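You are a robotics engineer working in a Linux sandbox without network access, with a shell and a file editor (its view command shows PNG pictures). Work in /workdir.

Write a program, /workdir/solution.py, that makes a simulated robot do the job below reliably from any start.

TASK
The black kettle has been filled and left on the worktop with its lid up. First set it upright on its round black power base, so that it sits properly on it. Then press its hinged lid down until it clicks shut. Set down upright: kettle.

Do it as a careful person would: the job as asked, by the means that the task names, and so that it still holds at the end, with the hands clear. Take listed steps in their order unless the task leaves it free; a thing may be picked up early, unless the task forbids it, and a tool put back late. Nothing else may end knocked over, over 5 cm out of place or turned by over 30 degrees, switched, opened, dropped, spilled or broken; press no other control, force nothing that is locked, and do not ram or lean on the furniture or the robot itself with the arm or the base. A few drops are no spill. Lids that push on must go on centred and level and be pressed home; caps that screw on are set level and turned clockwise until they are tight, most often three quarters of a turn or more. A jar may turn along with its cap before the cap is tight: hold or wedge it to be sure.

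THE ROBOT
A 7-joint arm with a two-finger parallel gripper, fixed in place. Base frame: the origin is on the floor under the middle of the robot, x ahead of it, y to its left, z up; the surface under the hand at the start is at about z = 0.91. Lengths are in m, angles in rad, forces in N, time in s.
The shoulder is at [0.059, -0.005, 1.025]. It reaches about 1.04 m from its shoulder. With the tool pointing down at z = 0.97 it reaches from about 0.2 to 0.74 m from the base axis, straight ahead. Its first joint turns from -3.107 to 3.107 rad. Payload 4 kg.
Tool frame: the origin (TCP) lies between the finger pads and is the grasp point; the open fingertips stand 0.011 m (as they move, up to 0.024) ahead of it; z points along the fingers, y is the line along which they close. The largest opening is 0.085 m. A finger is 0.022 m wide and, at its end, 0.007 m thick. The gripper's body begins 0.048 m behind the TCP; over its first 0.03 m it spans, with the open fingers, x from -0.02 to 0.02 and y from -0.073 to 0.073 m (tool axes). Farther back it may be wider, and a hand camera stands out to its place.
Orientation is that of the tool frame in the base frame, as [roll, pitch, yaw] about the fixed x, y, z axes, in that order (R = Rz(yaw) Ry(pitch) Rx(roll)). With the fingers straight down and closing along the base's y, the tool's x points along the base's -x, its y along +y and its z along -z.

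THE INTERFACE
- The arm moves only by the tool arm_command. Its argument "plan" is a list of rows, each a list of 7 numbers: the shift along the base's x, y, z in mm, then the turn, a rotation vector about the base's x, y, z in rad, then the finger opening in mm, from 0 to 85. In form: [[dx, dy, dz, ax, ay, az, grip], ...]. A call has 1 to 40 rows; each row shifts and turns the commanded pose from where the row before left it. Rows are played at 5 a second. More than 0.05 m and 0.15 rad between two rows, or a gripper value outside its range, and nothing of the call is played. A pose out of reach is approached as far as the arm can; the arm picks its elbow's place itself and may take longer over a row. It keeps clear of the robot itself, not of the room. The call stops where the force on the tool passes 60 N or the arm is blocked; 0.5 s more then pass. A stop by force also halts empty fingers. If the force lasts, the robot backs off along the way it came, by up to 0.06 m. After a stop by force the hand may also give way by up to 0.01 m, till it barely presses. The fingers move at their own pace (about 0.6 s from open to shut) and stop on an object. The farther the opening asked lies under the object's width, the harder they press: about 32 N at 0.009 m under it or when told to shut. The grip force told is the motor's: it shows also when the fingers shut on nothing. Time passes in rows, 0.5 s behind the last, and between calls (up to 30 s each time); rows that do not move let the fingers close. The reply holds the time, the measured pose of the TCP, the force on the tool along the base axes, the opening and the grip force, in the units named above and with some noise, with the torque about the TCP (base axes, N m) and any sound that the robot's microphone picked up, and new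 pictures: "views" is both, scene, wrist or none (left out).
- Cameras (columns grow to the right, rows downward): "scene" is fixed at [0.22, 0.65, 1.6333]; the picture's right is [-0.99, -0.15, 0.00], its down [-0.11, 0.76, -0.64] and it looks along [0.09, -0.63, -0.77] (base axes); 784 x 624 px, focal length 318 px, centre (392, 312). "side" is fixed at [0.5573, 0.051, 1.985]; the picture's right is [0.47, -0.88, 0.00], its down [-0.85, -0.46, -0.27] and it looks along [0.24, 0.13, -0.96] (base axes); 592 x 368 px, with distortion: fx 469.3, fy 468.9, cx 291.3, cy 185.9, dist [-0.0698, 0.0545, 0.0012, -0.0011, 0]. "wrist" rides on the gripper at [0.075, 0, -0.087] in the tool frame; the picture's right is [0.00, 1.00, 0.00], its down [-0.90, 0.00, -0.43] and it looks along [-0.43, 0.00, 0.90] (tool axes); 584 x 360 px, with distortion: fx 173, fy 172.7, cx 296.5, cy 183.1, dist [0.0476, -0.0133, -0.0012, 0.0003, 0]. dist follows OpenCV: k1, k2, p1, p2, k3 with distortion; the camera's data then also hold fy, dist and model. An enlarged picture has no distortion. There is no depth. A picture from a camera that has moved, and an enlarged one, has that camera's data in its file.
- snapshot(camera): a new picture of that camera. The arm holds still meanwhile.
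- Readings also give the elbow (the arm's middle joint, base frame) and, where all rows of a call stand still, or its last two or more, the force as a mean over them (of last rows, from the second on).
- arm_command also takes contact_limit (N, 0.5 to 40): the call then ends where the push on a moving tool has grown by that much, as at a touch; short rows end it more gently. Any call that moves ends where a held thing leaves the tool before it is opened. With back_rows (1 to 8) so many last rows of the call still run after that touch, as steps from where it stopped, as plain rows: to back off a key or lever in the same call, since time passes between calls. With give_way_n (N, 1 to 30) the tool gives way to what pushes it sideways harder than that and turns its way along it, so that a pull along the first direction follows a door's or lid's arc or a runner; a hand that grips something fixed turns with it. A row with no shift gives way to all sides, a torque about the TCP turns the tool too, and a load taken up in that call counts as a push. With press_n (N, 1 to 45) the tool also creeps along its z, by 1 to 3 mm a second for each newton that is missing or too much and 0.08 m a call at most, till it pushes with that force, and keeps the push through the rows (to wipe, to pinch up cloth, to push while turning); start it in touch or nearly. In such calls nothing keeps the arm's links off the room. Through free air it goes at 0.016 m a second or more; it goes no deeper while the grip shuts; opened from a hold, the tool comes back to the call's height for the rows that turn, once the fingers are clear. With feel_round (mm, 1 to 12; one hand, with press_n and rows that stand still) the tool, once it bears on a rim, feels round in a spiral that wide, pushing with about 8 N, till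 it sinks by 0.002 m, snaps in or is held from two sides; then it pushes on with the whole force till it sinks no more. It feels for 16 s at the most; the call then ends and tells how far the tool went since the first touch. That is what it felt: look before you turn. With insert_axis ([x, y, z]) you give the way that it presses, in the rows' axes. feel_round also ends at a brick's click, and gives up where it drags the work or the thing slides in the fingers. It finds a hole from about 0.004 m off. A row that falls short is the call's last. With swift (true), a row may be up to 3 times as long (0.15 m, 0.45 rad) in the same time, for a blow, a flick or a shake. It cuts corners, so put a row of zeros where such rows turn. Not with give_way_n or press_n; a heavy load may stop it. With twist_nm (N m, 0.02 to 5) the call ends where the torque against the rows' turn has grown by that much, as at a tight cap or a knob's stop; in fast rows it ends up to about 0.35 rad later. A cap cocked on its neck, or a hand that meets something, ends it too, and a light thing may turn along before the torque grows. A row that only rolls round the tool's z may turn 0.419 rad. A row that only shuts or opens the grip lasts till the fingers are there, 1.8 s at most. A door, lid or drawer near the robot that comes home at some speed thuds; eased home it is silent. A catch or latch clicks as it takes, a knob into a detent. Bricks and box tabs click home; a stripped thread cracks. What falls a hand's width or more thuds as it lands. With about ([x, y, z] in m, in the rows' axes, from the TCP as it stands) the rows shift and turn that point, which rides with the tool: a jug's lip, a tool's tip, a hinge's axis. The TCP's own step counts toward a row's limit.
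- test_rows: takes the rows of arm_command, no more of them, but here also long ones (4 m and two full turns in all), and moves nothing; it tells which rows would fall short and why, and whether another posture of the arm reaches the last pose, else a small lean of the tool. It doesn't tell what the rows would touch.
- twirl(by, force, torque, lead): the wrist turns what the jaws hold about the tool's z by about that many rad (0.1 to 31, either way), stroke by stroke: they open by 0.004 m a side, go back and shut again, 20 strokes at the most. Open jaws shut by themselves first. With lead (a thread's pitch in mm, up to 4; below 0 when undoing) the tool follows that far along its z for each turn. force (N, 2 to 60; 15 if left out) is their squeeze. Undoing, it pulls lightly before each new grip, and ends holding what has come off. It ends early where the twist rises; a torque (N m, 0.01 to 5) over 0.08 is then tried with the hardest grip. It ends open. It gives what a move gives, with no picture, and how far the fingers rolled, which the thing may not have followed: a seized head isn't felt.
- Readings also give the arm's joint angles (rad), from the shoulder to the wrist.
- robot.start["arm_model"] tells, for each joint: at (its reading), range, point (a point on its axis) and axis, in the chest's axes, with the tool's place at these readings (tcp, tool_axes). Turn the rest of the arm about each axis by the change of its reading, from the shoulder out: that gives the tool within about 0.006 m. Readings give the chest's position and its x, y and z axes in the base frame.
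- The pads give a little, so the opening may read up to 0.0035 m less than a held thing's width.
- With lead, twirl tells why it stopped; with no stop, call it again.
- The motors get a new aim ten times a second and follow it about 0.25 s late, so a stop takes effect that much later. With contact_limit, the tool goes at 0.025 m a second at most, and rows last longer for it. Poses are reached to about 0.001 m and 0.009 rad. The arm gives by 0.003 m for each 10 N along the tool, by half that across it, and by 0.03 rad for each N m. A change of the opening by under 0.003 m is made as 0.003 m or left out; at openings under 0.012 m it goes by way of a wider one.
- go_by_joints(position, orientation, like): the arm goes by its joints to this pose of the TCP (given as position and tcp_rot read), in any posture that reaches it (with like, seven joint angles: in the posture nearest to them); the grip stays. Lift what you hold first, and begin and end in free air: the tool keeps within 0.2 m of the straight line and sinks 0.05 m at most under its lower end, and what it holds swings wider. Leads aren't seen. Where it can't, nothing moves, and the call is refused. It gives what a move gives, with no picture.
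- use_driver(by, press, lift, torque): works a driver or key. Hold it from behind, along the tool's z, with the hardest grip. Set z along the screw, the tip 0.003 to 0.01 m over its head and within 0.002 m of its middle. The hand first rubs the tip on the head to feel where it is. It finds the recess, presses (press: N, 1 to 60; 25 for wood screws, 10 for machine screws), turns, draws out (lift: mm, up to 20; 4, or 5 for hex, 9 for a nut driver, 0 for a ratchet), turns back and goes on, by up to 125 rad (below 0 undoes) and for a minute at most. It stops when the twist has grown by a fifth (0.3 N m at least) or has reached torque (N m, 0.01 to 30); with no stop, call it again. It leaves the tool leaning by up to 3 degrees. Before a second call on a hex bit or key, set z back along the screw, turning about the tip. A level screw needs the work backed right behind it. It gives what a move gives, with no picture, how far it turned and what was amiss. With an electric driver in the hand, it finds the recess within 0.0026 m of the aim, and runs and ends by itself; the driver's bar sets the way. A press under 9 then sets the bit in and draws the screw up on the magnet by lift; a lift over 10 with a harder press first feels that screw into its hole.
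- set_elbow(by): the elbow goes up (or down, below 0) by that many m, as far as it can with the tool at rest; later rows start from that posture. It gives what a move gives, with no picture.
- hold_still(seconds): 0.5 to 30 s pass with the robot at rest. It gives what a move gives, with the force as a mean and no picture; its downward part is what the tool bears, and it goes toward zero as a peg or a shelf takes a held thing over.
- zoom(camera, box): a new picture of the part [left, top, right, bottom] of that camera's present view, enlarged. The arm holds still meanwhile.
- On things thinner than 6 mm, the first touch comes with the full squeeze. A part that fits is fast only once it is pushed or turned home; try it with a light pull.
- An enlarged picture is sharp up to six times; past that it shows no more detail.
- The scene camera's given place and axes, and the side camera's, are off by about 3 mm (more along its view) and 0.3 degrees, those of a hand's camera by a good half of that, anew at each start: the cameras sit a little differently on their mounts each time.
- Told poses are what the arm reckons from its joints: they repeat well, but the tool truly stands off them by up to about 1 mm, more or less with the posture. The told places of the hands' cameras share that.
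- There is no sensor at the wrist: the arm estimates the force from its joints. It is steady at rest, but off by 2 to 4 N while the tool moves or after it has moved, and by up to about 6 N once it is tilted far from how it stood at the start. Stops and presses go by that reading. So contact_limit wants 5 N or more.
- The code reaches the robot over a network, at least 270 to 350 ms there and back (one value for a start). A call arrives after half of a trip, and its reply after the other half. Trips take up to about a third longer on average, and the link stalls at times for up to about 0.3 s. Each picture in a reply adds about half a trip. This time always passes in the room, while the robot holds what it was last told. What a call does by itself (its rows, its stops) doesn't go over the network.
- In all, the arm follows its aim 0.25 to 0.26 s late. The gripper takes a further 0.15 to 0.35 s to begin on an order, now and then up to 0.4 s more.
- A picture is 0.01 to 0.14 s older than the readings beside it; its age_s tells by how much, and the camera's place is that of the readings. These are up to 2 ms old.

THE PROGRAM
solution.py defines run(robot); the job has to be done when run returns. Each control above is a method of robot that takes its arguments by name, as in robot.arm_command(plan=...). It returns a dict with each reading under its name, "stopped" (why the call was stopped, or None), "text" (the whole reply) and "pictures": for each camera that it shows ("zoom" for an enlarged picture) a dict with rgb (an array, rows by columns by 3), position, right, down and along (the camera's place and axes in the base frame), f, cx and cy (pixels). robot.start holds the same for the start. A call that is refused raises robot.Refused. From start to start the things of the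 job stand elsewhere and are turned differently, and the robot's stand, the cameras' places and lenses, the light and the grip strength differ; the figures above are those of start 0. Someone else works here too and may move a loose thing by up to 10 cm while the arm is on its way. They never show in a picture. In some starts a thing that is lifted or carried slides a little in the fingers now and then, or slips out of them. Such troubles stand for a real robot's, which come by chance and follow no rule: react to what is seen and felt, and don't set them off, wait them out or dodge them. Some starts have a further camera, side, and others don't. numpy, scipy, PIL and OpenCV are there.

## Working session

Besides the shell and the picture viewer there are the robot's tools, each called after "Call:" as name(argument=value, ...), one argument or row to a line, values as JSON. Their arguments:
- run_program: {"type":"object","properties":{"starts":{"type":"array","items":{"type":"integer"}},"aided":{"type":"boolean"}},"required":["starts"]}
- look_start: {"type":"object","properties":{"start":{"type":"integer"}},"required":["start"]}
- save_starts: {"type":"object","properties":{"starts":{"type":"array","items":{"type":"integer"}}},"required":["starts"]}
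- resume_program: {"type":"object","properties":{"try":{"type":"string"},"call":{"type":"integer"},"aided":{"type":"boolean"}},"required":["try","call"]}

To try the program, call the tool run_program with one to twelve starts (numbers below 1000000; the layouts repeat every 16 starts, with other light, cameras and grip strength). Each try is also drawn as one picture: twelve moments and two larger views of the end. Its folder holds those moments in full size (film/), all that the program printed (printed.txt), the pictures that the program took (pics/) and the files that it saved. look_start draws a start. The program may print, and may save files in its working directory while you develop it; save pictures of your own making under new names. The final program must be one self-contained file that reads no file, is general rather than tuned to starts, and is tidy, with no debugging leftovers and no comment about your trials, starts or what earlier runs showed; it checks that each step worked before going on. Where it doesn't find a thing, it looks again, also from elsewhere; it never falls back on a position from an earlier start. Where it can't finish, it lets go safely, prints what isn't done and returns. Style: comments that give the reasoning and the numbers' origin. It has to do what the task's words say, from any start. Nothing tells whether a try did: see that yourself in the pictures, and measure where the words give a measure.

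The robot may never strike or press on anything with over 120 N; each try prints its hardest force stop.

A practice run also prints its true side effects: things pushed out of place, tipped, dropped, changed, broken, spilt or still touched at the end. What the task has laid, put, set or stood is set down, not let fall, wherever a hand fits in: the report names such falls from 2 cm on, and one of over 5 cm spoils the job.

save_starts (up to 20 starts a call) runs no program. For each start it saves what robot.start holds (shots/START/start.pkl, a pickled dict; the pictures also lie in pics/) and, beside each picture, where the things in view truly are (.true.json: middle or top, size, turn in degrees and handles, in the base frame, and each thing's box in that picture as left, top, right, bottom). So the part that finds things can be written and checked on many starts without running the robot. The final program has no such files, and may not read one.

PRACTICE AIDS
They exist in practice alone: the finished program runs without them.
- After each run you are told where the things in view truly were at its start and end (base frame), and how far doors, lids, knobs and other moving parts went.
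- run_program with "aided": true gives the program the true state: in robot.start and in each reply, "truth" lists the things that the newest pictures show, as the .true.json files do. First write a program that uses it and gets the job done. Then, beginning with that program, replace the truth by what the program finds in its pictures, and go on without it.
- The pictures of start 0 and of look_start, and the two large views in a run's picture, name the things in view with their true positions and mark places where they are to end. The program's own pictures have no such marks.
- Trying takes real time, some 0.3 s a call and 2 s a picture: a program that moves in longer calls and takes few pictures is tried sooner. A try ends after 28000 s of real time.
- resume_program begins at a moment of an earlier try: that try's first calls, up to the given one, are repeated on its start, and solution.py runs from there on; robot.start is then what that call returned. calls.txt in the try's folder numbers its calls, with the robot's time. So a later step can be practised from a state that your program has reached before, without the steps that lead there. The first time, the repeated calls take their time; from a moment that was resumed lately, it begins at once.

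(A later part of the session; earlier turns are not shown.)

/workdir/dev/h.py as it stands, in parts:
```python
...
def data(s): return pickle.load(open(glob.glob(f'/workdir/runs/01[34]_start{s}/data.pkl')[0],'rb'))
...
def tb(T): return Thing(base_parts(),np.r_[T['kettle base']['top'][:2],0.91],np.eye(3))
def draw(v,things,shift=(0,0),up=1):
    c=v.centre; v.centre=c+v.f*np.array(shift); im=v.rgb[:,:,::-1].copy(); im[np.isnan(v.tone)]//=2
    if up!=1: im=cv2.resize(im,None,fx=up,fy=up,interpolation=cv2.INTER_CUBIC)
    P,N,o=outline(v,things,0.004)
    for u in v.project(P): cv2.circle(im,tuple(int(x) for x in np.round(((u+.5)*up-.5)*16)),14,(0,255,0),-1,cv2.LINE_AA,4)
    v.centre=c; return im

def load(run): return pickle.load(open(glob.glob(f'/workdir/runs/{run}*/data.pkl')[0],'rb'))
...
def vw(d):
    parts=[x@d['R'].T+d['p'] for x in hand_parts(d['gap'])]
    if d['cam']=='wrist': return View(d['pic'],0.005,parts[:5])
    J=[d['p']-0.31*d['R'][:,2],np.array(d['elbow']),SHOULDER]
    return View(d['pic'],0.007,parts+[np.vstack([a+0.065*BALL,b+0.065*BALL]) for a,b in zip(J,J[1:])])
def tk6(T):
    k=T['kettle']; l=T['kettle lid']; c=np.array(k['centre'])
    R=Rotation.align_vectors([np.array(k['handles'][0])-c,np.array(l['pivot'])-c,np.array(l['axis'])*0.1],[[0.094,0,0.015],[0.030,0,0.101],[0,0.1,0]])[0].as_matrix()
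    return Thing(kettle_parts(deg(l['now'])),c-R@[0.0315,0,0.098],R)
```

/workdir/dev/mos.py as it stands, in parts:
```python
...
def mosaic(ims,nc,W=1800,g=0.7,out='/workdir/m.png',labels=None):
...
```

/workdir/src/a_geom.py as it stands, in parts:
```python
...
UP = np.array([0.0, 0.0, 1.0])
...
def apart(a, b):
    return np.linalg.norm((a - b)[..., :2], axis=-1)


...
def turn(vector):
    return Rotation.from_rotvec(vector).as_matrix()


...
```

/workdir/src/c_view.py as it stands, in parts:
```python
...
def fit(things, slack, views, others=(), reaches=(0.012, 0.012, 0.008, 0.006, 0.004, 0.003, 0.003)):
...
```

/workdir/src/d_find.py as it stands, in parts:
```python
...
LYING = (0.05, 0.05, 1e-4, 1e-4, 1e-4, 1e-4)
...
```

```bash
cd /workdir; ls runs/023_start2 runs/023_start2/film; cat runs/023_start2/calls.txt | cut -c1-200 | sed -n 1,60p; cat dev/mos.py
```

```text
runs/023_start2:
calls.txt
data.pkl
film
film.png
pics
printed.txt
solution.py

runs/023_start2/film:
00_0s.png
01_19s.png
02_38s.png
03_53s.png
04_71s.png
05_89s.png
06_107s.png
07_127s.png
08_154s.png
09_171s.png
10_197s.png
11_219s.png
1 3.3 s arm_command
2 12.5 s go_by_joints
3 12.8 s snapshot
4 13.3 s snapshot
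5 18.0 s go_by_joints
6 18.3 s zoom
7 18.8 s zoom
8 22.3 s go_by_joints
9 22.7 s snapshot
10 23.1 s snapshot
11 23.8 s zoom
12 24.3 s zoom
13 27.8 s go_by_joints
14 32.4 s arm_command
15 32.8 s zoom
16 33.3 s zoom
17 34.7 s arm_command
18 37.8 s arm_command
19 40.2 s arm_command
20 42.7 s arm_command
21 46.9 s arm_command
22 47.2 s zoom
23 47.7 s zoom
24 52.9 s arm_command
25 53.3 s zoom
26 53.8 s zoom
27 58.6 s arm_command
28 59.0 s zoom
29 59.5 s zoom
30 61.7 s arm_command
31 65.5 s arm_command
32 67.9 s arm_command
33 71.3 s arm_command
34 73.9 s arm_command
35 82.0 s go_by_joints
36 84.5 s go_by_joints
37 85.0 s zoom
38 85.5 s zoom
39 88.3 s go_by_joints
40 88.7 s snapshot
41 89.2 s snapshot
42 89.9 s zoom
43 90.4 s zoom
44 96.5 s go_by_joints
45 99.6 s arm_command
46 100.0 s zoom
47 100.4 s zoom
48 101.9 s arm_command
49 104.9 s arm_command
50 107.3 s arm_command
51 109.7 s arm_command
52 114.0 s arm_command
53 114.3 s zoom
54 114.9 s zoom
55 119.2 s arm_command
56 119.5 s zoom
57 120.0 s zoom
58 123.1 s arm_command
59 123.5 s zoom
60 124.0 s zoom
import sys,cv2,numpy as np
def mosaic(ims,nc,W=1800,g=0.7,out='/workdir/m.png',labels=None):
    w=W//nc; L=[]
    for i,im in enumerate(ims):
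        im=(255*(im/255.)**g).astype(np.uint8); sc=w/im.shape[1]
        if im.shape[0]*sc>w: sc=w/im.shape[0]
        im=cv2.resize(im,None,fx=sc,fy=sc,interpolation=cv2.INTER_AREA if sc<1 else cv2.INTER_CUBIC)
        if labels: cv2.putText(im,str(labels[i]),(4,18),0,0.6,(0,255,255),2)
        L.append(im)
    while len(L)%nc: L.append(L[0][:1]*0)
    rows=[]
    for i in range(0,len(L),nc):
        H=max(x.shape[0] for x in L[i:i+nc]); rows.append(np.hstack([np.pad(x[:,:w],((0,H-x.shape[0]),(0,max(0,w-x.shape[1])),(0,0))) for x in L[i:i+nc]]))
    cv2.imwrite(out,np.vstack(rows))
if __name__=='__main__':
    nc=int(sys.argv[1]); fs=sys.argv[2:]
    mosaic([cv2.imread(f) for f in fs],nc,labels=[f.split('/')[-3][4:]+' '+f.split('/')[-1][:-4] if f.count('/')>1 else f for f in fs])
```

```bash
cd /workdir; cat > dev/s1.py <<'E'
from h import *
D=load(sys.argv[1]); t0,t1=float(sys.argv[2]),float(sys.argv[3]); nc=int(sys.argv[4]) if len(sys.argv)>4 else 4
S=[d for d in D if t0<=d['time']<=t1]
mosaic([d['pic']['rgb'][:,:,::-1].copy() for d in S],nc,labels=['%s %.0f'%(d['cam'],d['time']) for d in S])
E
cd dev; python3 s1.py 023_start2 32 60
```

```text
(no output)
```

View /workdir/m.png

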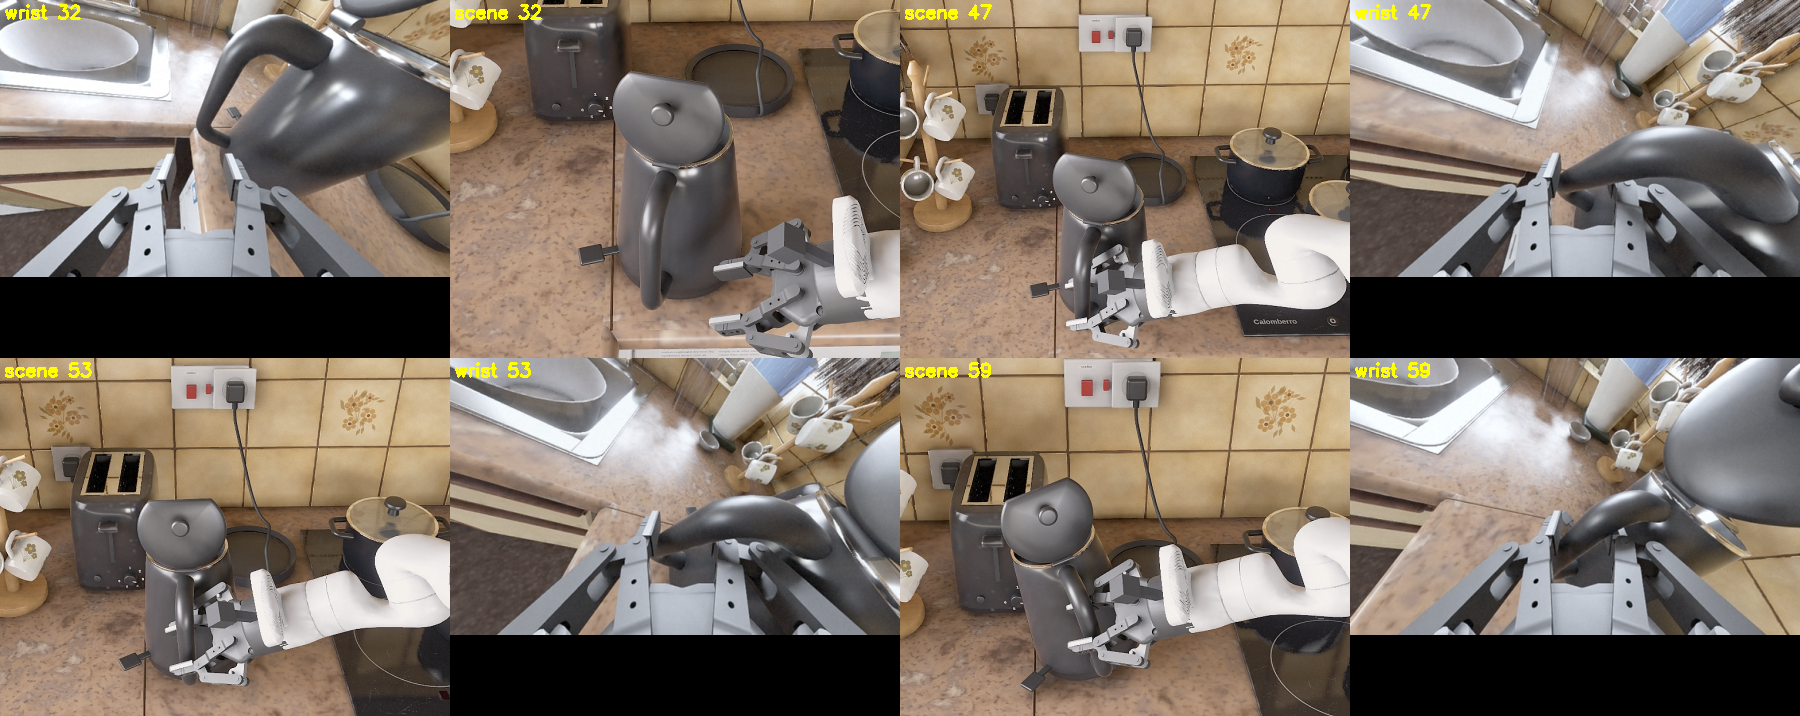

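```bash
cd /workdir; cat > dev/s2.py <<'E'
from h import *
D=load(sys.argv[1]); t0,t1=float(sys.argv[2]),float(sys.argv[3]); nc=int(sys.argv[4]) if len(sys.argv)>4 else 4
S=[d for d in D if t0<=d['time']<=t1]
sk=[d['skew'] for d in D if 'skew' in d and d['time']<=t0][-1]
ims=[]
for d in S:
    v=vw(d)
    ims.append(draw(v,[tk6(d['truth']),tb(d['truth'])],sk if d['cam']=='scene' else (0,0),up=2))
mosaic(ims,nc,labels=['%s %.0f'%(d['cam'],d['time']) for d in S])
E
cd dev; python3 s2.py 023_start7 140 155 3
```

```text
(no output)
```

View /workdir/m.png

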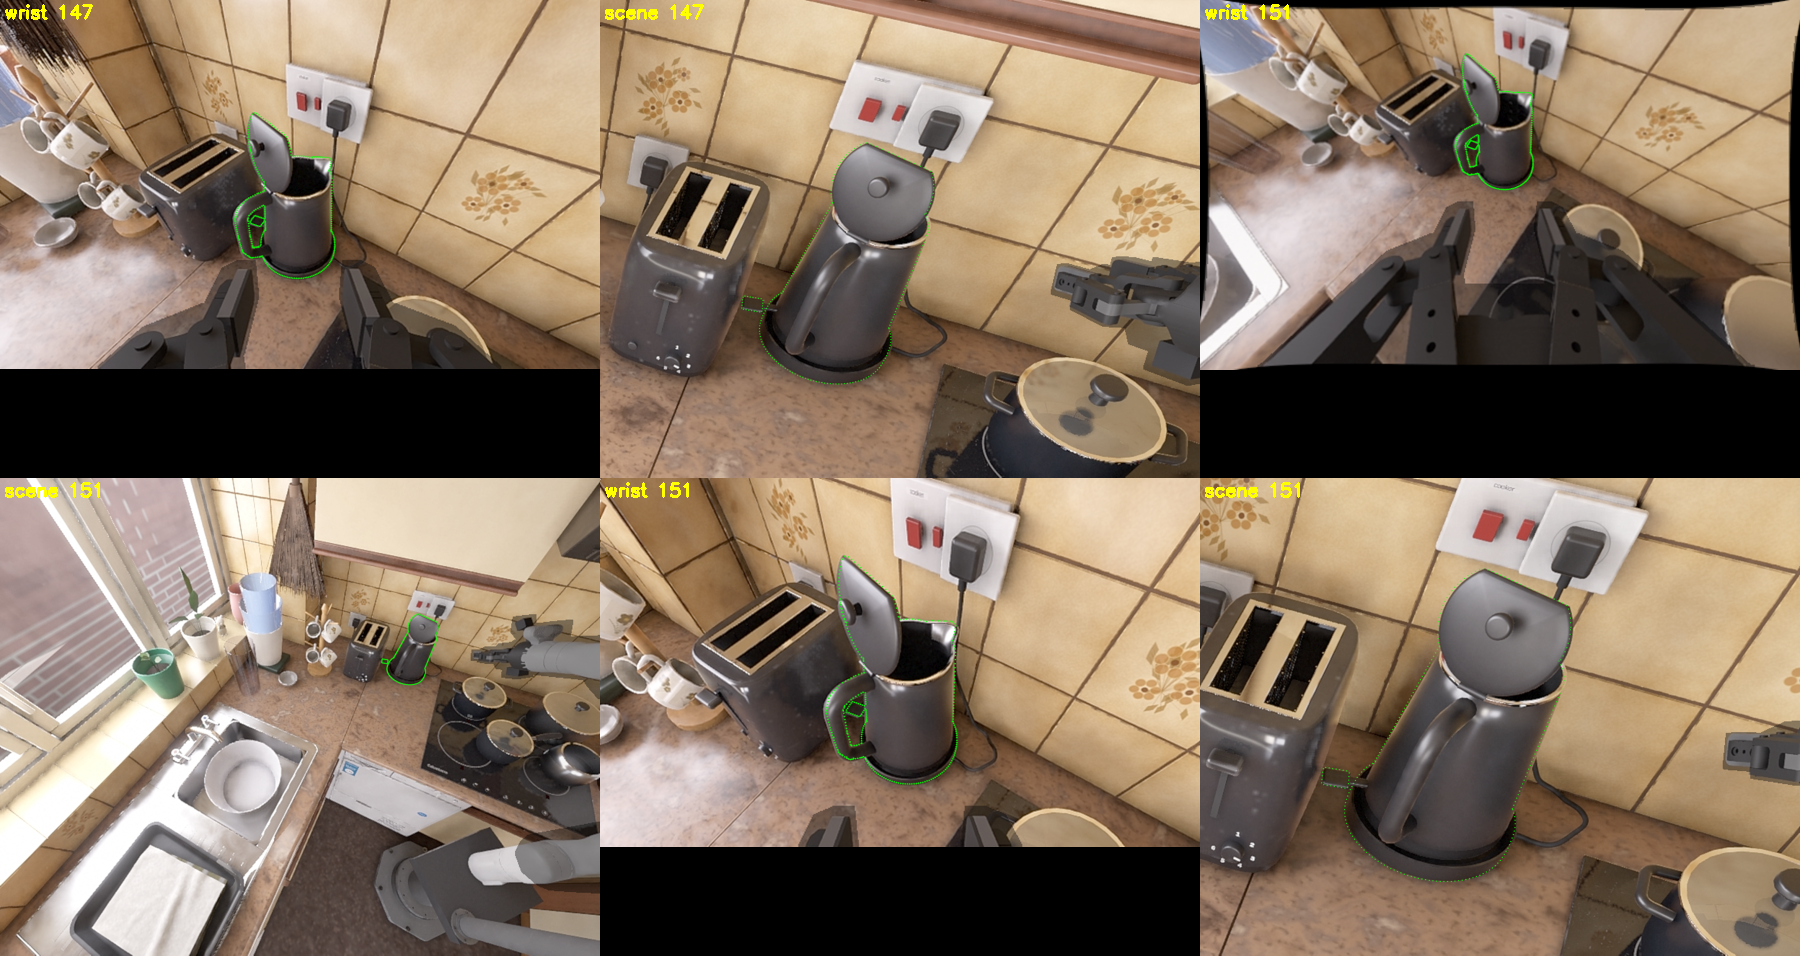

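```bash
cd /workdir/dev; cat > s3.py <<'E'
from h import *
np.set_printoptions(precision=1)
def lean(R): return np.degrees(R[:2,2])
rng=np.random.default_rng(0)
for run in sorted(glob.glob('/workdir/runs/0[12]*/data.pkl')):
    name=run.split('/')[-2]
    if name<'017' or name[:3] in('021','022','024','025','026'): continue
    D=pickle.load(open(run,'rb'))
    for i,d in enumerate(D):
        if d.get('tag') in('base','kettle') and 'truth' in d and 'kettle lid' in d['truth']:
            K=tk6(d['truth']);B=tb(d['truth'])
            if apart(K.foot,B.foot)>0.05: continue
            V=[vw(D[i-1]),vw(d)]
            if 'skew' in d: V[1].centre+=V[1].f*d['skew']; V[1].mount_error=0.002
            out=''
            for t in range(3):
                k=tk6(d['truth']);b=tb(d['truth'])
                if t: k.foot[:2]+=rng.normal(0,.004,2); b.foot[:2]+=rng.normal(0,.002,2); k.axes=turn(rng.normal(0,.03)*UP)@k.axes
                fit([k,b],[(0.01,0.01,0.002,0.03,0.03,0.1),(0.01,0.01,*LYING[2:])],V,reaches=(0.008,0.006,0.005,0.004,0.003,0.003))
                out+=' | eK%s eB%s l%s s%.2f %.2f'%(((k.foot-K.foot)*1e3).round().astype(int),((b.foot-B.foot)[:2]*1e3).round().astype(int),lean(k.axes)-lean(K.axes),k.support,b.support)
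            print(name,d['tag'][0],int(d['time']),((K.foot-B.foot)*1e3).round().astype(int),lean(K.axes),out)
E
python3 s3.py
```

```text
023_start13 b 122 [-4  5 16] [0.1 0. ]  | eK[ 4  1 -1] eB[4 1] l[-0.4 -0.2] s0.61 0.63 | eK[ 4  1 -1] eB[4 0] l[-0.4 -0.2] s0.61 0.63 | eK[ 4  1 -1] eB[4 1] l[-0.4 -0.2] s0.61 0.63
023_start13 b 162 [-4  5 16] [0.1 0. ]  | eK[ 4  0 -1] eB[3 0] l[-0.2  0.1] s0.57 0.64 | eK[ 4  0 -1] eB[3 0] l[-0.2  0.1] s0.56 0.64 | eK[ 4  0 -1] eB[3 0] l[-0.2  0.1] s0.56 0.64
023_start2 b 173 [ 1  6 16] [0. 0.]  | eK[1 2 0] eB[0 0] l[-0.1 -0.2] s0.55 0.61 | eK[1 2 0] eB[0 0] l[-0.1 -0.2] s0.55 0.61 | eK[1 2 0] eB[0 0] l[-0.1 -0.1] s0.55 0.61
023_start2 b 216 [ 0  6 16] [ 0. -0.]  | eK[ 1  2 -1] eB[0 0] l[ 0.2 -0.4] s0.56 0.59 | eK[ 1  2 -1] eB[0 0] l[ 0.1 -0.4] s0.57 0.58 | eK[ 2  2 -1] eB[0 0] l[ 0.  -0.4] s0.57 0.58
023_start7 b 151 [ 4 -2 16] [-0.1  0.1]  | eK[-1  3 -1] eB[ 0 -1] l[-0.1 -0.4] s0.45 0.56 | eK[-2  3  0] eB[-1  0] l[-0.1 -0.4] s0.45 0.56 | eK[-1  3 -1] eB[0 0] l[-0.1 -0.5] s0.45 0.56
023_start7 b 305 [ 1 -2 16] [-0.1  0.1]  | eK[-1  3  0] eB[-1 -1] l[-0.  -0.4] s0.47 0.58 | eK[-6 -1  0] eB[-1  0] l[0.5 0.4] s0.47 0.57 | eK[-1  3 -1] eB[-1 -1] l[-0.1 -0.4] s0.47 0.58
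```

```bash
cd /workdir/dev; cat r1.py; cat p1.py; cat q1.py | head -40
```

```text
exec(open('dev/h.py').read())
ims=[]
for s in range(16):
    D=data(s); d=[x for x in D if x['tag']=='near b'][0]; T=d['truth']
    v=dview(d,kin_of(s)); b=tb(T)
    d2=[x for x in D if x['tag']=='near'][0]; v2=dview(d2,kin_of(s))
    # top-down rectified: up = +x (outward), left = +y
    sp=np.arange(-220,220)*0.001
    rot=0 if s!=5 else 0
    g=b.foot+np.stack(np.meshgrid(-sp,-sp,[0.017],indexing='ij'),-1)[:,:,0]
    px=v.project(g).astype(np.float32); im=cv2.remap(v.rgb,px[...,0],px[...,1],cv2.INTER_LINEAR)
    px=v2.project(g).astype(np.float32); im2=cv2.remap(v2.rgb,px[...,0],px[...,1],cv2.INTER_LINEAR)
    im=np.where(im.max(2,keepdims=True)==0,im2,im)[:,:,::-1].copy()
    k=tk(T); dv=unit((k.foot-b.foot)[:2])
    cv2.arrowedLine(im,(220,220),(int(220-200*dv[1]),int(220-200*dv[0])),(0,255,0),1,tipLength=0.03)
    ims.append(im); print(s,b.foot[:2],'r %.3f'%apart(b.foot,0),'byaw',T['kettle base']['yaw'],'k',k.foot[:2],'%.0f'%np.degrees(k.yaw))
mosaic(ims,4,W=1760,g=0.55,labels=list(range(16)))
exec(open('dev/h.py').read())
class FR:
    def __init__(s,n): s.start=pickle.load(open(f'shots/{n}/start.pkl','rb'))
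def show_route(job,stops):
    b=job.base.foot; sp=np.arange(-300,300,1.5)*0.001
    g=b+np.stack(np.meshgrid(-sp,-sp,[0.0],indexing='ij'),-1)[:,:,0]
    v=job.wide[0]; px=v.project(g).astype(np.float32); im=cv2.remap(v.rgb,px[...,0],px[...,1],cv2.INTER_LINEAR)[:,:,::-1].copy()
    room=job.worktop.clearance(g); im[abs(room)<0.002]=(0,0,255)
    P=lambda p:tuple(int(x) for x in (200-(p-b)[1::-1]*1000/1.5))
    last=job.kettle
    for k in stops:
        cv2.circle(im,P(k.foot),52,(0,255,0),1); cv2.line(im,P(last.foot),P(k.foot),(255,255,0),1); last=k
        cv2.circle(im,P(k.foot+0.115*level(k.yaw-deg(60))),6,(0,255,255),1); cv2.circle(im,P(k.foot+0.125*level(k.yaw)),6,(255,0,255),1)
    if job.cord is not None:
        t=np.cross(UP,job.cord[1]); cv2.line(im,P(job.cord[0]-0.05*t),P(job.cord[0]+0.05*t),(255,255,255),1)
    return im
if __name__=='__main__':
  ims=[];L=[]
  for run in sys.argv[1:]:
    D=load(run); n=int(run.split('start')[1]); job=Job(FR(n%16))
    i=[j for j,d in enumerate(D) if d.get('tag') in('cord','base')][0]
    job.kettle,job.base=tk6(D[i]['truth']),tb(D[i]['truth']); job.wide=[vw(D[i-3]),vw(D[i-2])]
    job.worktop=Worktop(job.wide+job.wide[:1],job.base,job.kettle); job.cord=cord_on_seat(vw(D[i-1]),job.base)
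    t=time.time(); st=job.plan_route(); print(run,[np.r_[(k.foot-job.base.foot)[:2]*1000,np.degrees(k.yaw)].astype(int).tolist() for k in st],job.cord is not None,'%.1fs'%(time.time()-t))
    ims.append(show_route(job,st)); L.append(run)
  mosaic(ims,4,W=1600,g=0.6,labels=L)
exec(open('dev/h.py').read())
K=kin_of(13); print(K.P, K.A, K.tcp)
def torque(q,load=14.5):
    p,R,P,A=K.fk(q); S,E,W=P[1],P[3],P[5]
    ax=R@LIFT[1].T; foot=p-ax@LIFT[0]
    ms=[(1.1636,S+(E-S)*0.25),(1.1636,S+(E-S)*0.78),(0.93,E+(W-E)*0.24),(0.678,E+(W-E)*0.86),(0.678,W+0.046*R[:,2]),(0.5,W+0.135*R[:,2]),(1.1,W+0.22*R[:,2]),(load/9.81,foot+0.1*UP)]
    t=lambda j,ms:abs(sum(np.cross(c-P[j],-9.81*m*UP)@A[j] for m,c in ms))
    return t(1,ms),t(2,ms[1:]),t(3,ms[2:]),t(4,ms[3:]),t(5,ms[4:]),apart(foot,0),E
for q in ([-0.18,0.68,0.04,1.38,-1.35,0.38,2.14],[0.03,0.67,0.42,1.37,-1.48,0.56,2.11],[0.03,0.71,0.42,1.31,-1.46,0.57,2.05],[0.04,0.75,0.45,1.23,-1.4,0.58,1.97]): print(np.round(torque(q)[:6],3))
def posture(tcp,axes,psi):
    S=K.P[1]; up=np.linalg.norm(K.P[3]-S); fo=np.linalg.norm(K.P[5]-K.P[3]); ha=np.linalg.norm(K.tcp-K.P[5])
    reach=tcp-ha*axes[:,2]-S; L=np.linalg.norm(reach)
    el=np.arccos((L*L-up*up-fo*fo)/(2*up*fo)); lean=np.arccos(reach[2]/L)-np.arcsin(fo*np.sin(el)/L)
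    Ru=turn(psi*reach/L)@turn(bearing(reach)*UP)@turn([0,lean,0])
    a,b,c=Rotation.from_matrix(Ru).as_euler('ZYZ')
    rest=turn([0,-el,0])@Ru.T@axes@turn(np.pi*UP)
    ws=[(np.arctan2(-s*rest[1,2],s*rest[0,2]),s*np.arccos(rest[2,2]),np.arctan2(-s*rest[2,1],-s*rest[2,0])) for s in (1,-1)]
    return np.r_[a,b,-c,el,ws[0]]
for r in (0.89,0.92,0.95):
  for yaw in (105,130):
    for psi in (-60,-45,-30,0,30,45,60):
        k=upright(r*level(deg(-14))+0.943*UP,deg(yaw)); p,R=k.pose(LIFT); q=posture(p,R,deg(psi)); t=torque(q)
        print(r,yaw,psi,np.round(q,2),np.round(t[:5],1),'E',np.round(t[6],2),'err %.3f'%np.linalg.norm(K.fk(q)[0]-p))
```

```bash
cd /workdir; python3 dev/r1.py
```

```text
0 [ 0.841 -0.134] r 0.852 byaw 0.0 k [0.803 0.229] 135
1 [ 0.791 -0.218] r 0.820 byaw 138.0 k [0.635 0.244] -106
2 [ 0.805 -0.117] r 0.813 byaw 55.0 k [0.64  0.201] 119
3 [ 0.805 -0.08 ] r 0.809 byaw -67.0 k [0.775 0.263] 166
4 [ 0.882 -0.136] r 0.892 byaw -22.0 k [0.692 0.186] 178
5 [ 0.489 -0.777] r 0.918 byaw -165.0 k [ 0.52  -0.451] 92
6 [ 0.9   -0.153] r 0.913 byaw 21.0 k [0.739 0.235] -92
7 [ 0.893 -0.135] r 0.903 byaw 144.0 k [0.665 0.084] -169
8 [ 0.856 -0.115] r 0.864 byaw -169.0 k [0.793 0.196] 105
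9 [ 0.845 -0.165] r 0.861 byaw -50.0 k [0.599 0.086] -59
10 [ 0.756 -0.107] r 0.764 byaw -52.0 k [0.658 0.231] -71
11 [ 0.824 -0.093] r 0.829 byaw -1.0 k [0.703 0.215] -167
12 [ 0.769 -0.042] r 0.770 byaw -97.0 k [0.616 0.227] -51
13 [ 0.887 -0.221] r 0.914 byaw 52.0 k [0.709 0.088] 157
14 [ 0.823 -0.149] r 0.836 byaw 58.0 k [0.72  0.148] 108
15 [ 0.814 -0.121] r 0.823 byaw -173.0 k [0.677 0.136] 31
```

View /workdir/m.png

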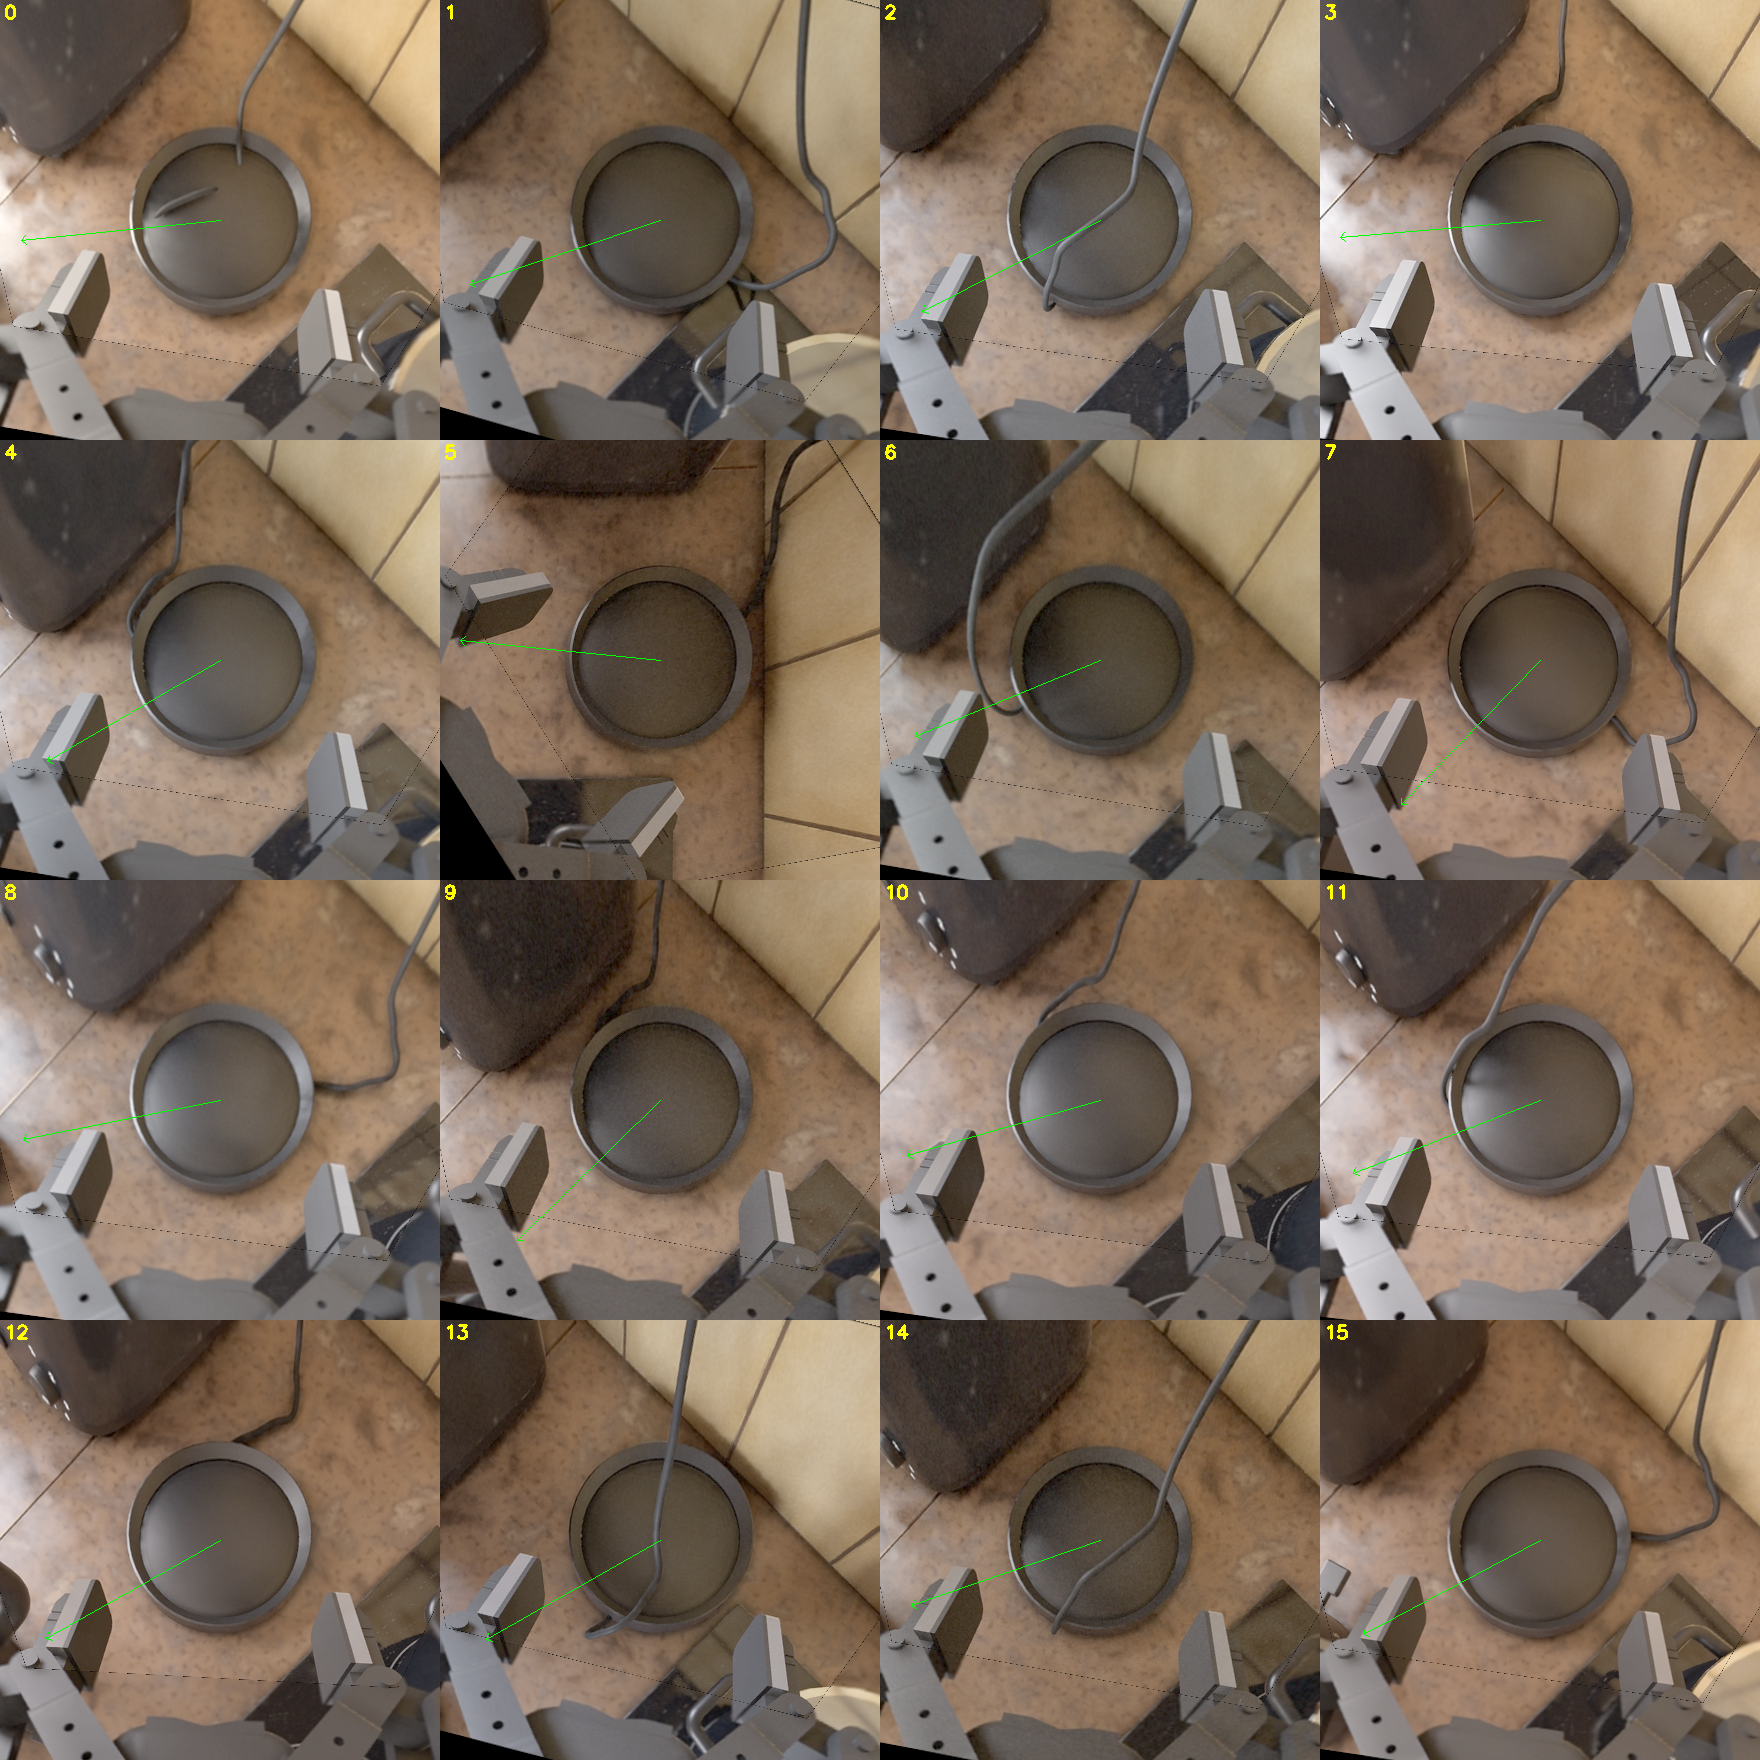

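```bash
cd /workdir/dev; cat > s4.py <<'E'
from h import *
np.set_printoptions(precision=1)
for run in sys.argv[1:]:
    D=load(run); T0=None; print(run)
    for d in D:
        T=d['truth']
        if 'kettle base cord' not in T or 'kettle lid' not in T: continue
        if T0 is None: T0=T; print(T['kettle base cord'],T['kettle base'])
        if d.get('tag') in('hold','base','down','kettle'):
            K=tk6(T);B=tb(T)
            if apart(K.foot,B.foot)<0.13: print('%4d'%d['time'],d['tag'],'k-b',((K.foot-B.foot)*1e3).round(),'base',((B.foot-tb(T0).foot)*1e3).round()[:2],T['kettle base']['yaw'],'cord',(np.array(T['kettle base cord']['centre'])-T0['kettle base cord']['centre'])*1e3,T['kettle base cord'].get('size'))
E
python3 s4.py 023_start13 023_start2 020_start14 020_start13
```

```text
023_start13
023_start2
020_start14
020_start13
```

```bash
cd /workdir/dev; python3 -c "
from h import *
D=load('023_start13')
print(D[-1]['truth'])
"; cat ../shots/13/pics/*scene*.true.json | head -60
```

```text
{'kettle': {'name': 'kettle', 'centre': [0.885, -0.213, 1.024], 'size': [0.219, 0.156, 0.196], 'yaw': 94.0, 'tilt': 0, 'foot_top_z': [0.926, 1.122], 'handles': [[0.878, -0.119, 1.039]]}, 'kettle base': {'name': 'kettle base', 'top': [0.891, -0.249, 0.927], 'size': [0.02, 0.02], 'yaw': 83.0, 'centre': [0.891, -0.249, 0.921], 'tilt': 0, 'foot_top_z': [0.91, 0.933]}, 'kettle lid': {'name': 'kettle lid', 'centre': [0.887, -0.241, 1.125], 'handles': [[0.889, -0.257, 1.148]], 'moves': 'turns', 'axis': [-1.0, -0.08, 0.0], 'pivot': [0.883, -0.183, 1.125], 'now': -0.0, 'shut_open': [0.0, 82.0]}, 'hob power key': {'name': 'hob power key', 'centre': [0.367, -0.063, 0.916], 'handles': [[0.367, -0.063, 0.918]], 'moves': 'slides', 'axis': [0.0, 0.0, -1.0], 'now': -0.0, 'shut_open':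 [0.0, 0.002]}, 'hob minus key': {'name': 'hob minus key', 'centre': [0.339, -0.091, 0.916], 'handles': [[0.339, -0.091, 0.918]], 'moves': 'slides', 'axis': [0.0, 0.0, -1.0], 'now': -0.0, 'shut_open': [0.0, 0.002]}, 'hob plus key': {'name': 'hob plus key', 'centre': [0.31, -0.12, 0.916], 'handles': [[0.31, -0.12, 0.918]], 'moves': 'slides', 'axis': [0.0, 0.0, -1.0], 'now': -0.0, 'shut_open': [0.0, 0.002]}, 'pan lid': {'name': 'pan lid', 'centre': [0.438, -0.269, 1.021], 'size': [0.156, 0.156, 0.048], 'yaw': -135.0, 'tilt': 0, 'foot_top_z': [0.997, 1.045], 'handles': [[0.438, -0.269, 1.037]]}, 'hob one zone key': {'name': 'hob one zone key', 'centre': [0.268, -0.162, 0.916], 'handles': [[0.268, -0.162, 0.918]], 'moves': 'slides', 'axis': [0.0, 0.0, -1.0], 'now': -0.0, 'shut_open': [0.0, 0.002]}, 'hob two zone key': {'name': 'hob two zone key', 'centre': [0.24, -0.19, 0.916], 'handles': [[0.24, -0.19, 0.918]], 'moves': 'slides', 'axis': [0.0, 0.0, -1.0], 'now': -0.0, 'shut_open': [0.0, 0.002]}, 'hob three zone key': {'name': 'hob three zone key', 'centre': [0.211, -0.218, 0.916], 'handles': [[0.211, -0.218, 0.918]], 'moves': 'slides', 'axis': [0.0, 0.0, -1.0], 'now': -0.0, 'shut_open': [0.0, 0.002]}, 'saucepan': {'name': 'saucepan', 'centre': [0.422, -0.322, 0.967], 'size': [0.263, 0.152, 0.102], 'yaw': -107.0, 'tilt': 0, 'foot_top_z': [0.916, 1.018], 'handles': [[0.397, -0.405, 1.001]]}, 'stew pan': {'name': 'stew pan', 'centre': [0.643, -0.325, 0.964], 'size': [0.238, 0.164, 0.095], 'yaw': -135.0, 'tilt': 0, 'foot_top_z': [0.916, 1.011], 'handles': [[0.721, -0.247, 0.998], [0.566, -0.403, 0.998]]}, 'kettle cord': {'name': 'kettle cord', 'centre': [0.875, -0.282, 1.019], 'corners': [[0.923, -0.303, 1.049], [0.973, -0.246, 1.17], [0.777, -0.246, 0.937], [0.794, -0.285, 0.97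]], 'top_z': 1.17}, 'kettle plug': {'name': 'kettle plug', 'centre': [0.981, -0.254, 1.2], 'size': [0.036, 0.04, 0.043], 'yaw': -135.0, 'tilt': 90, 'foot_top_z': [1.18, 1.22]}, 'grease filter flap': {'name': 'grease filter flap', 'centre': [0.571, -0.458, 1.543], 'handles': [[0.472, -0.356, 1.532]], 'moves': 'turns', 'axis': [-0.71, -0.71, 0.0], 'pivot': [0.67, -0.561, 1.544], 'now': 0.4, 'shut_open': [0.0, 70.0]}, 'kettle socket switch': {'name': 'kettle socket switch', 'centre': [1.023, -0.222, 1.2], 'handles': [[1.021, -0.221, 1.194]], 'moves': 'turns', 'axis': [-0.71, -0.71, 0.0], 'pivot': [1.024, -0.223, 1.2], 'now': 16.0, 'shut_open': [0.0, 16.0]}, 'kettle switch': {'name': 'kettle switch', 'centre': [0.98, -0.181, 0.948], 'handles': [[0.984, -0.179, 0.952]], 'moves': 'turns', 'axis': [-0.56, 0.83, 0.0], 'pivot': [0.948, -0.203, 0.948], 'now': 0.0, 'shut_open': [0.0, 14.0]}, 'dryer water tank': {'name': 'dryer water tank', 'centre': [0.671, 0.095, 0.762], 'handles': [[0.59, 0.176, 0.728]], 'moves': 'slides', 'axis': [-0.71, 0.71, 0.0], 'now': 0.0, 'shut_open': [0.0, 0.26]}, 'dryer dial': {'name': 'dryer dial', 'centre': [0.371, -0.043, 0.762], 'handles': [[0.367, -0.039, 0.762]], 'moves': 'turns', 'axis': [0.71, -0.71, 0.0], 'pivot': [0.377, -0.049, 0.762], 'now': 0.0, 'shut_open': [0.0, 300.0]}, 'toaster browning dial': {'name': 'toaster browning dial', 'centre': [0.927, 0.084, 0.948], 'handles': [[0.927, 0.084, 0.948]], 'moves': 'turns', 'axis': [0.71, -0.71, 0.0], 'pivot': [0.932, 0.08, 0.948], 'now': 100.0, 'shut_open': [0.0, 250.0]}, 'toaster cancel button': {'name': 'toaster cancel button', 'centre': [0.972, 0.124, 0.948], 'handles': [[0.971, 0.125, 0.948]], 'moves': 'slides', 'axis': [0.71, -0.71, 0.0], 'now': -0.0, 'shut_open': [0.0, 0.002]}, 'toaster lever':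 {'name': 'toaster lever', 'centre': [1.016, 0.038, 1.037], 'handles': [[0.942, 0.112, 1.073]], 'moves': 'slides', 'axis': [0.0, 0.0, -1.0], 'now': -0.0, 'shut_open': [0.0, 0.076]}, 'toaster': {'name': 'toaster', 'centre': [1.037, 0.016, 1.005], 'size': [0.16, 0.24, 0.19], 'yaw': -135.0, 'tilt': 0, 'foot_top_z': [0.91, 1.1]}, 'coffee cup': {'name': 'coffee cup', 'centre': [1.048, 0.218, 1.159], 'size': [0.088, 0.058, 0.064], 'yaw': 89.0, 'tilt': 62, 'foot_top_z': [1.1, 1.217], 'handles': [[1.051, 0.232, 1.194]]}, 'mug tree': {'name': 'mug tree', 'centre': [1.091, 0.227, 1.085], 'size': [0.154, 0.141, 0.35], 'yaw': -135.0, 'tilt': 0, 'foot_top_z': [0.91, 1.26]}, 'cooker isolator switch': {'name': 'cooker isolator switch', 'centre': [1.047, -0.198, 1.195], 'handles': [[1.046, -0.197, 1.186]], 'moves': 'turns', 'axis': [-0.71, -0.71, 0.0], 'pivot': [1.048, -0.199, 1.195], 'now': 16.0, 'shut_open': [0.0, 16.0]}, 'toaster plug': {'name': 'toaster plug', 'centre': [1.23, -0.021, 1.03], 'size': [0.036, 0.04, 0.043], 'yaw': -135.0, 'tilt': 90, 'foot_top_z': [1.01, 1.05]}}
{"time_s": 0.0, "things": [{"name": "kettle", "centre": [0.68, 0.1, 1.008], "size": [0.219, 0.156, 0.196], "yaw": 157.0, "tilt": 0, "foot_top_z": [0.91, 1.106], "handles": [[0.593, 0.136, 1.023]], "box": [219, 247, 286, 316]}, {"name": "kettle base", "top": [0.887, -0.221, 0.927], "size": [0.02, 0.02], "yaw": 52.0}, {"name": "kettle lid", "centre": [0.659, 0.108, 1.166], "handles": [[0.64, 0.116, 1.186]], "moves": "turns", "axis": [-0.39, -0.92, 0.0], "pivot": [0.652, 0.111, 1.109], "now": 81.9, "shut_open": [0.0, 82.0], "box": [220, 217, 265, 261]}, {"name": "hob power key", "centre": [0.367, -0.063, 0.916], "handles": [[0.367, -0.063, 0.918]], "moves": "slides", "axis": [0.0, 0.0, -1.0], "now": -0.0, "shut_open":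 [0.0, 0.002]}, {"name": "hob minus key", "centre": [0.339, -0.091, 0.916], "handles": [[0.339, -0.091, 0.918]], "moves": "slides", "axis": [0.0, 0.0, -1.0], "now": -0.0, "shut_open": [0.0, 0.002]}, {"name": "hob plus key", "centre": [0.31, -0.12, 0.916], "handles": [[0.31, -0.12, 0.918]], "moves": "slides", "axis": [0.0, 0.0, -1.0], "now": -0.0, "shut_open": [0.0, 0.002]}, {"name": "hob one zone key", "centre": [0.268, -0.162, 0.916], "handles": [[0.268, -0.162, 0.918]], "moves": "slides", "axis": [0.0, 0.0, -1.0], "now": -0.0, "shut_open": [0.0, 0.002]}, {"name": "pan lid", "centre": [0.438, -0.269, 1.021], "size": [0.156, 0.156, 0.048], "yaw": -135.0, "tilt": 0, "foot_top_z": [0.997, 1.045], "handles": [[0.438, -0.269, 1.037]], "box": [360, 221, 397, 246]}, {"name": "hob two zone key", "centre": [0.24, -0.19, 0.916], "handles": [[0.24, -0.19, 0.918]], "moves": "slides", "axis": [0.0, 0.0, -1.0], "now": -0.0, "shut_open": [0.0, 0.002]}, {"name": "hob three zone key", "centre": [0.211, -0.218, 0.916], "handles": [[0.211, -0.218, 0.918]], "moves": "slides", "axis": [0.0, 0.0, -1.0], "now": -0.0, "shut_open": [0.0, 0.002]}, {"name": "saucepan", "centre": [0.422, -0.322, 0.967], "size": [0.263, 0.152, 0.102], "yaw": -107.0, "tilt": 0, "foot_top_z": [0.916, 1.018], "handles": [[0.397, -0.405, 1.001]], "box": [357, 210, 407, 264]}, {"name": "dryer dial", "centre": [0.371, -0.043, 0.762], "handles": [[0.367, -0.039, 0.762]], "moves": "turns", "axis": [0.71, -0.71, 0.0], "pivot": [0.377, -0.049, 0.762], "now": 0.0, "shut_open": [0.0, 300.0], "box": [367, 320, 379, 332]}, {"name": "hob four zone key", "centre": [0.183, -0.247, 0.916], "handles": [[0.183, -0.247, 0.918]], "moves": "slides", "axis": [0.0, 0.0, -1.0], "now": -0.0, "shut_open": [0.0, 0.002]}, {"name": "kettle switch",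 "centre": [0.695, 0.198, 0.932], "handles": [[0.694, 0.203, 0.936]], "moves": "turns", "axis": [-0.99, -0.13, 0.0], "pivot": [0.699, 0.159, 0.932], "now": -0.0, "shut_open": [0.0, 14.0], "box": [236, 310, 249, 323]}, {"name": "pan lid", "centre": [0.643, -0.325, 1.031], "size": [0.168, 0.168, 0.048], "yaw": -135.0, "tilt": 0, "foot_top_z": [1.007, 1.055], "handles": [[0.643, -0.325, 1.047]], "box": [310, 202, 346, 226]}]}
```

```bash
cd /workdir/dev; sed -i "s/kettle base cord/kettle cord/g; s/T\['kettle cord'\].get('size')/((np.array(T['kettle cord']['corners'])-T0['kettle cord']['corners'])*1e3).round().astype(int).tolist()/" s4.py; python3 s4.py 023_start13 023_start2 020_start14 020_start13 | cut -c1-220; python3 s1.py 023_start13 78 123 5
```

```text
023_start13
{'name': 'kettle cord', 'centre': [0.868, -0.204, 1.018], 'corners': [[0.973, -0.246, 1.163], [0.973, -0.246, 1.17], [0.787, -0.148, 0.936], [0.782, -0.177, 0.973]], 'top_z': 1.17} {'name': 'kettle base', 'top': [0.887, 
  78 hold k-b [-34.  90.  29.] base [0. 0.] 52.0 cord [ 1. -3. -2.] [[0, 0, 0], [0, 0, 0], [-5, -9, -1], [-5, -9, -10]]
  83 hold k-b [-23.  59.  30.] base [0. 0.] 52.0 cord [  0. -15.  -2.] [[-1, -1, -7], [0, 0, 0], [3, -9, -2], [3, -19, -4]]
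  87 hold k-b [-14.  34.  30.] base [ 0. -4.] 55.0 cord [  0. -31.  -2.] [[-2, -2, -15], [0, 0, 0], [1, -24, 1], [9, -40, -7]]
  91 hold k-b [-12.  27.  29.] base [  7. -24.] 71.0 cord [  3. -57.  -2.] [[-2, -3, -15], [0, 0, 0], [-5, -68, -1], [7, -80, -5]]
  95 hold k-b [-3. 10. 20.] base [  4. -28.] 83.0 cord [  6. -76.   0.] [[-46, -50, -110], [0, 0, 0], [-10, -97, 0], [10, -106, -3]]
  99 hold k-b [-3.  6. 16.] base [  4. -28.] 83.0 cord [  7. -78.   1.] [[-50, -57, -114], [0, 0, 0], [-10, -98, 1], [12, -108, -3]]
 122 base k-b [-4.  5. 16.] base [  4. -28.] 83.0 cord [  7. -78.   1.] [[-50, -57, -114], [0, 0, 0], [-10, -98, 1], [12, -108, -3]]
 162 base k-b [-4.  5. 16.] base [  4. -28.] 83.0 cord [  7. -78.   1.] [[-50, -57, -114], [0, 0, 0], [-10, -98, 1], [12, -108, -3]]
023_start2
{'name': 'kettle cord', 'centre': [0.819, -0.138, 1.03], 'corners': [[0.938, -0.211, 1.163], [0.938, -0.211, 1.17], [0.716, -0.065, 0.936], [0.716, -0.065, 0.929]], 'top_z': 1.17} {'name': 'kettle base', 'top': [0.805, -
 131 hold k-b [-14.  95.  28.] base [0. 0.] 55.0 cord [ 0. -1.  0.] [[0, 0, 0], [0, 0, 0], [0, 0, -7], [0, 0, 0]]
 135 hold k-b [ 3. 63. 28.] base [0. 0.] 55.0 cord [-2. -3.  0.] [[0, 0, 0], [0, 0, 0], [0, 0, -7], [-1, -1, 7]]
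 139 hold k-b [ 6. 34. 28.] base [0. 0.] 55.0 cord [ -7. -10.   0.] [[-1, 0, 0], [0, 0, 0], [-1, -2, -7], [-1, -4, 7]]
 142 hold k-b [ 7. 19. 27.] base [ -2. -14.] 65.0 cord [-11. -30.   0.] [[-1, 0, 0], [0, 0, 0], [-9, -31, -7], [-9, -32, 7]]
 146 hold k-b [ 2. 10. 29.] base [ -1. -21.] 71.0 cord [-13. -41.   0.] [[-1, 0, 0], [0, 0, 0], [-11, -47, -7], [-11, -48, 7]]
 149 hold k-b [ 1.  6. 28.] base [ -1. -26.] 75.0 cord [-13. -48.   0.] [[-1, 0, 0], [0, 0, 0], [-13, -58, -7], [-13, -59, 7]]
 173 base k-b [ 1.  6. 16.] base [  0. -26.] 75.0 cord [-11. -48.  -2.] [[-1, 0, 0], [0, 0, 0], [-13, -59, -7], [-12, -60, 7]]
 216 base k-b [-0.  6. 16.] base [  0. -26.] 75.0 cord [-11. -48.  -2.] [[-1, 0, 0], [0, 0, 0], [-13, -59, -7], [-12, -60, 7]]
020_start14
{'name': 'kettle cord', 'centre': [0.827, -0.192, 1.03], 'corners': [[0.938, -0.282, 1.163], [0.938, -0.281, 1.17], [0.734, -0.103, 0.923], [0.731, -0.104, 0.937]], 'top_z': 1.17} {'name': 'kettle base', 'top': [0.823, -
020_start13
{'name': 'kettle cord', 'centre': [0.868, -0.204, 1.018], 'corners': [[0.973, -0.246, 1.163], [0.973, -0.246, 1.17], [0.787, -0.148, 0.936], [0.782, -0.177, 0.973]], 'top_z': 1.17} {'name': 'kettle base', 'top': [0.887, 
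```

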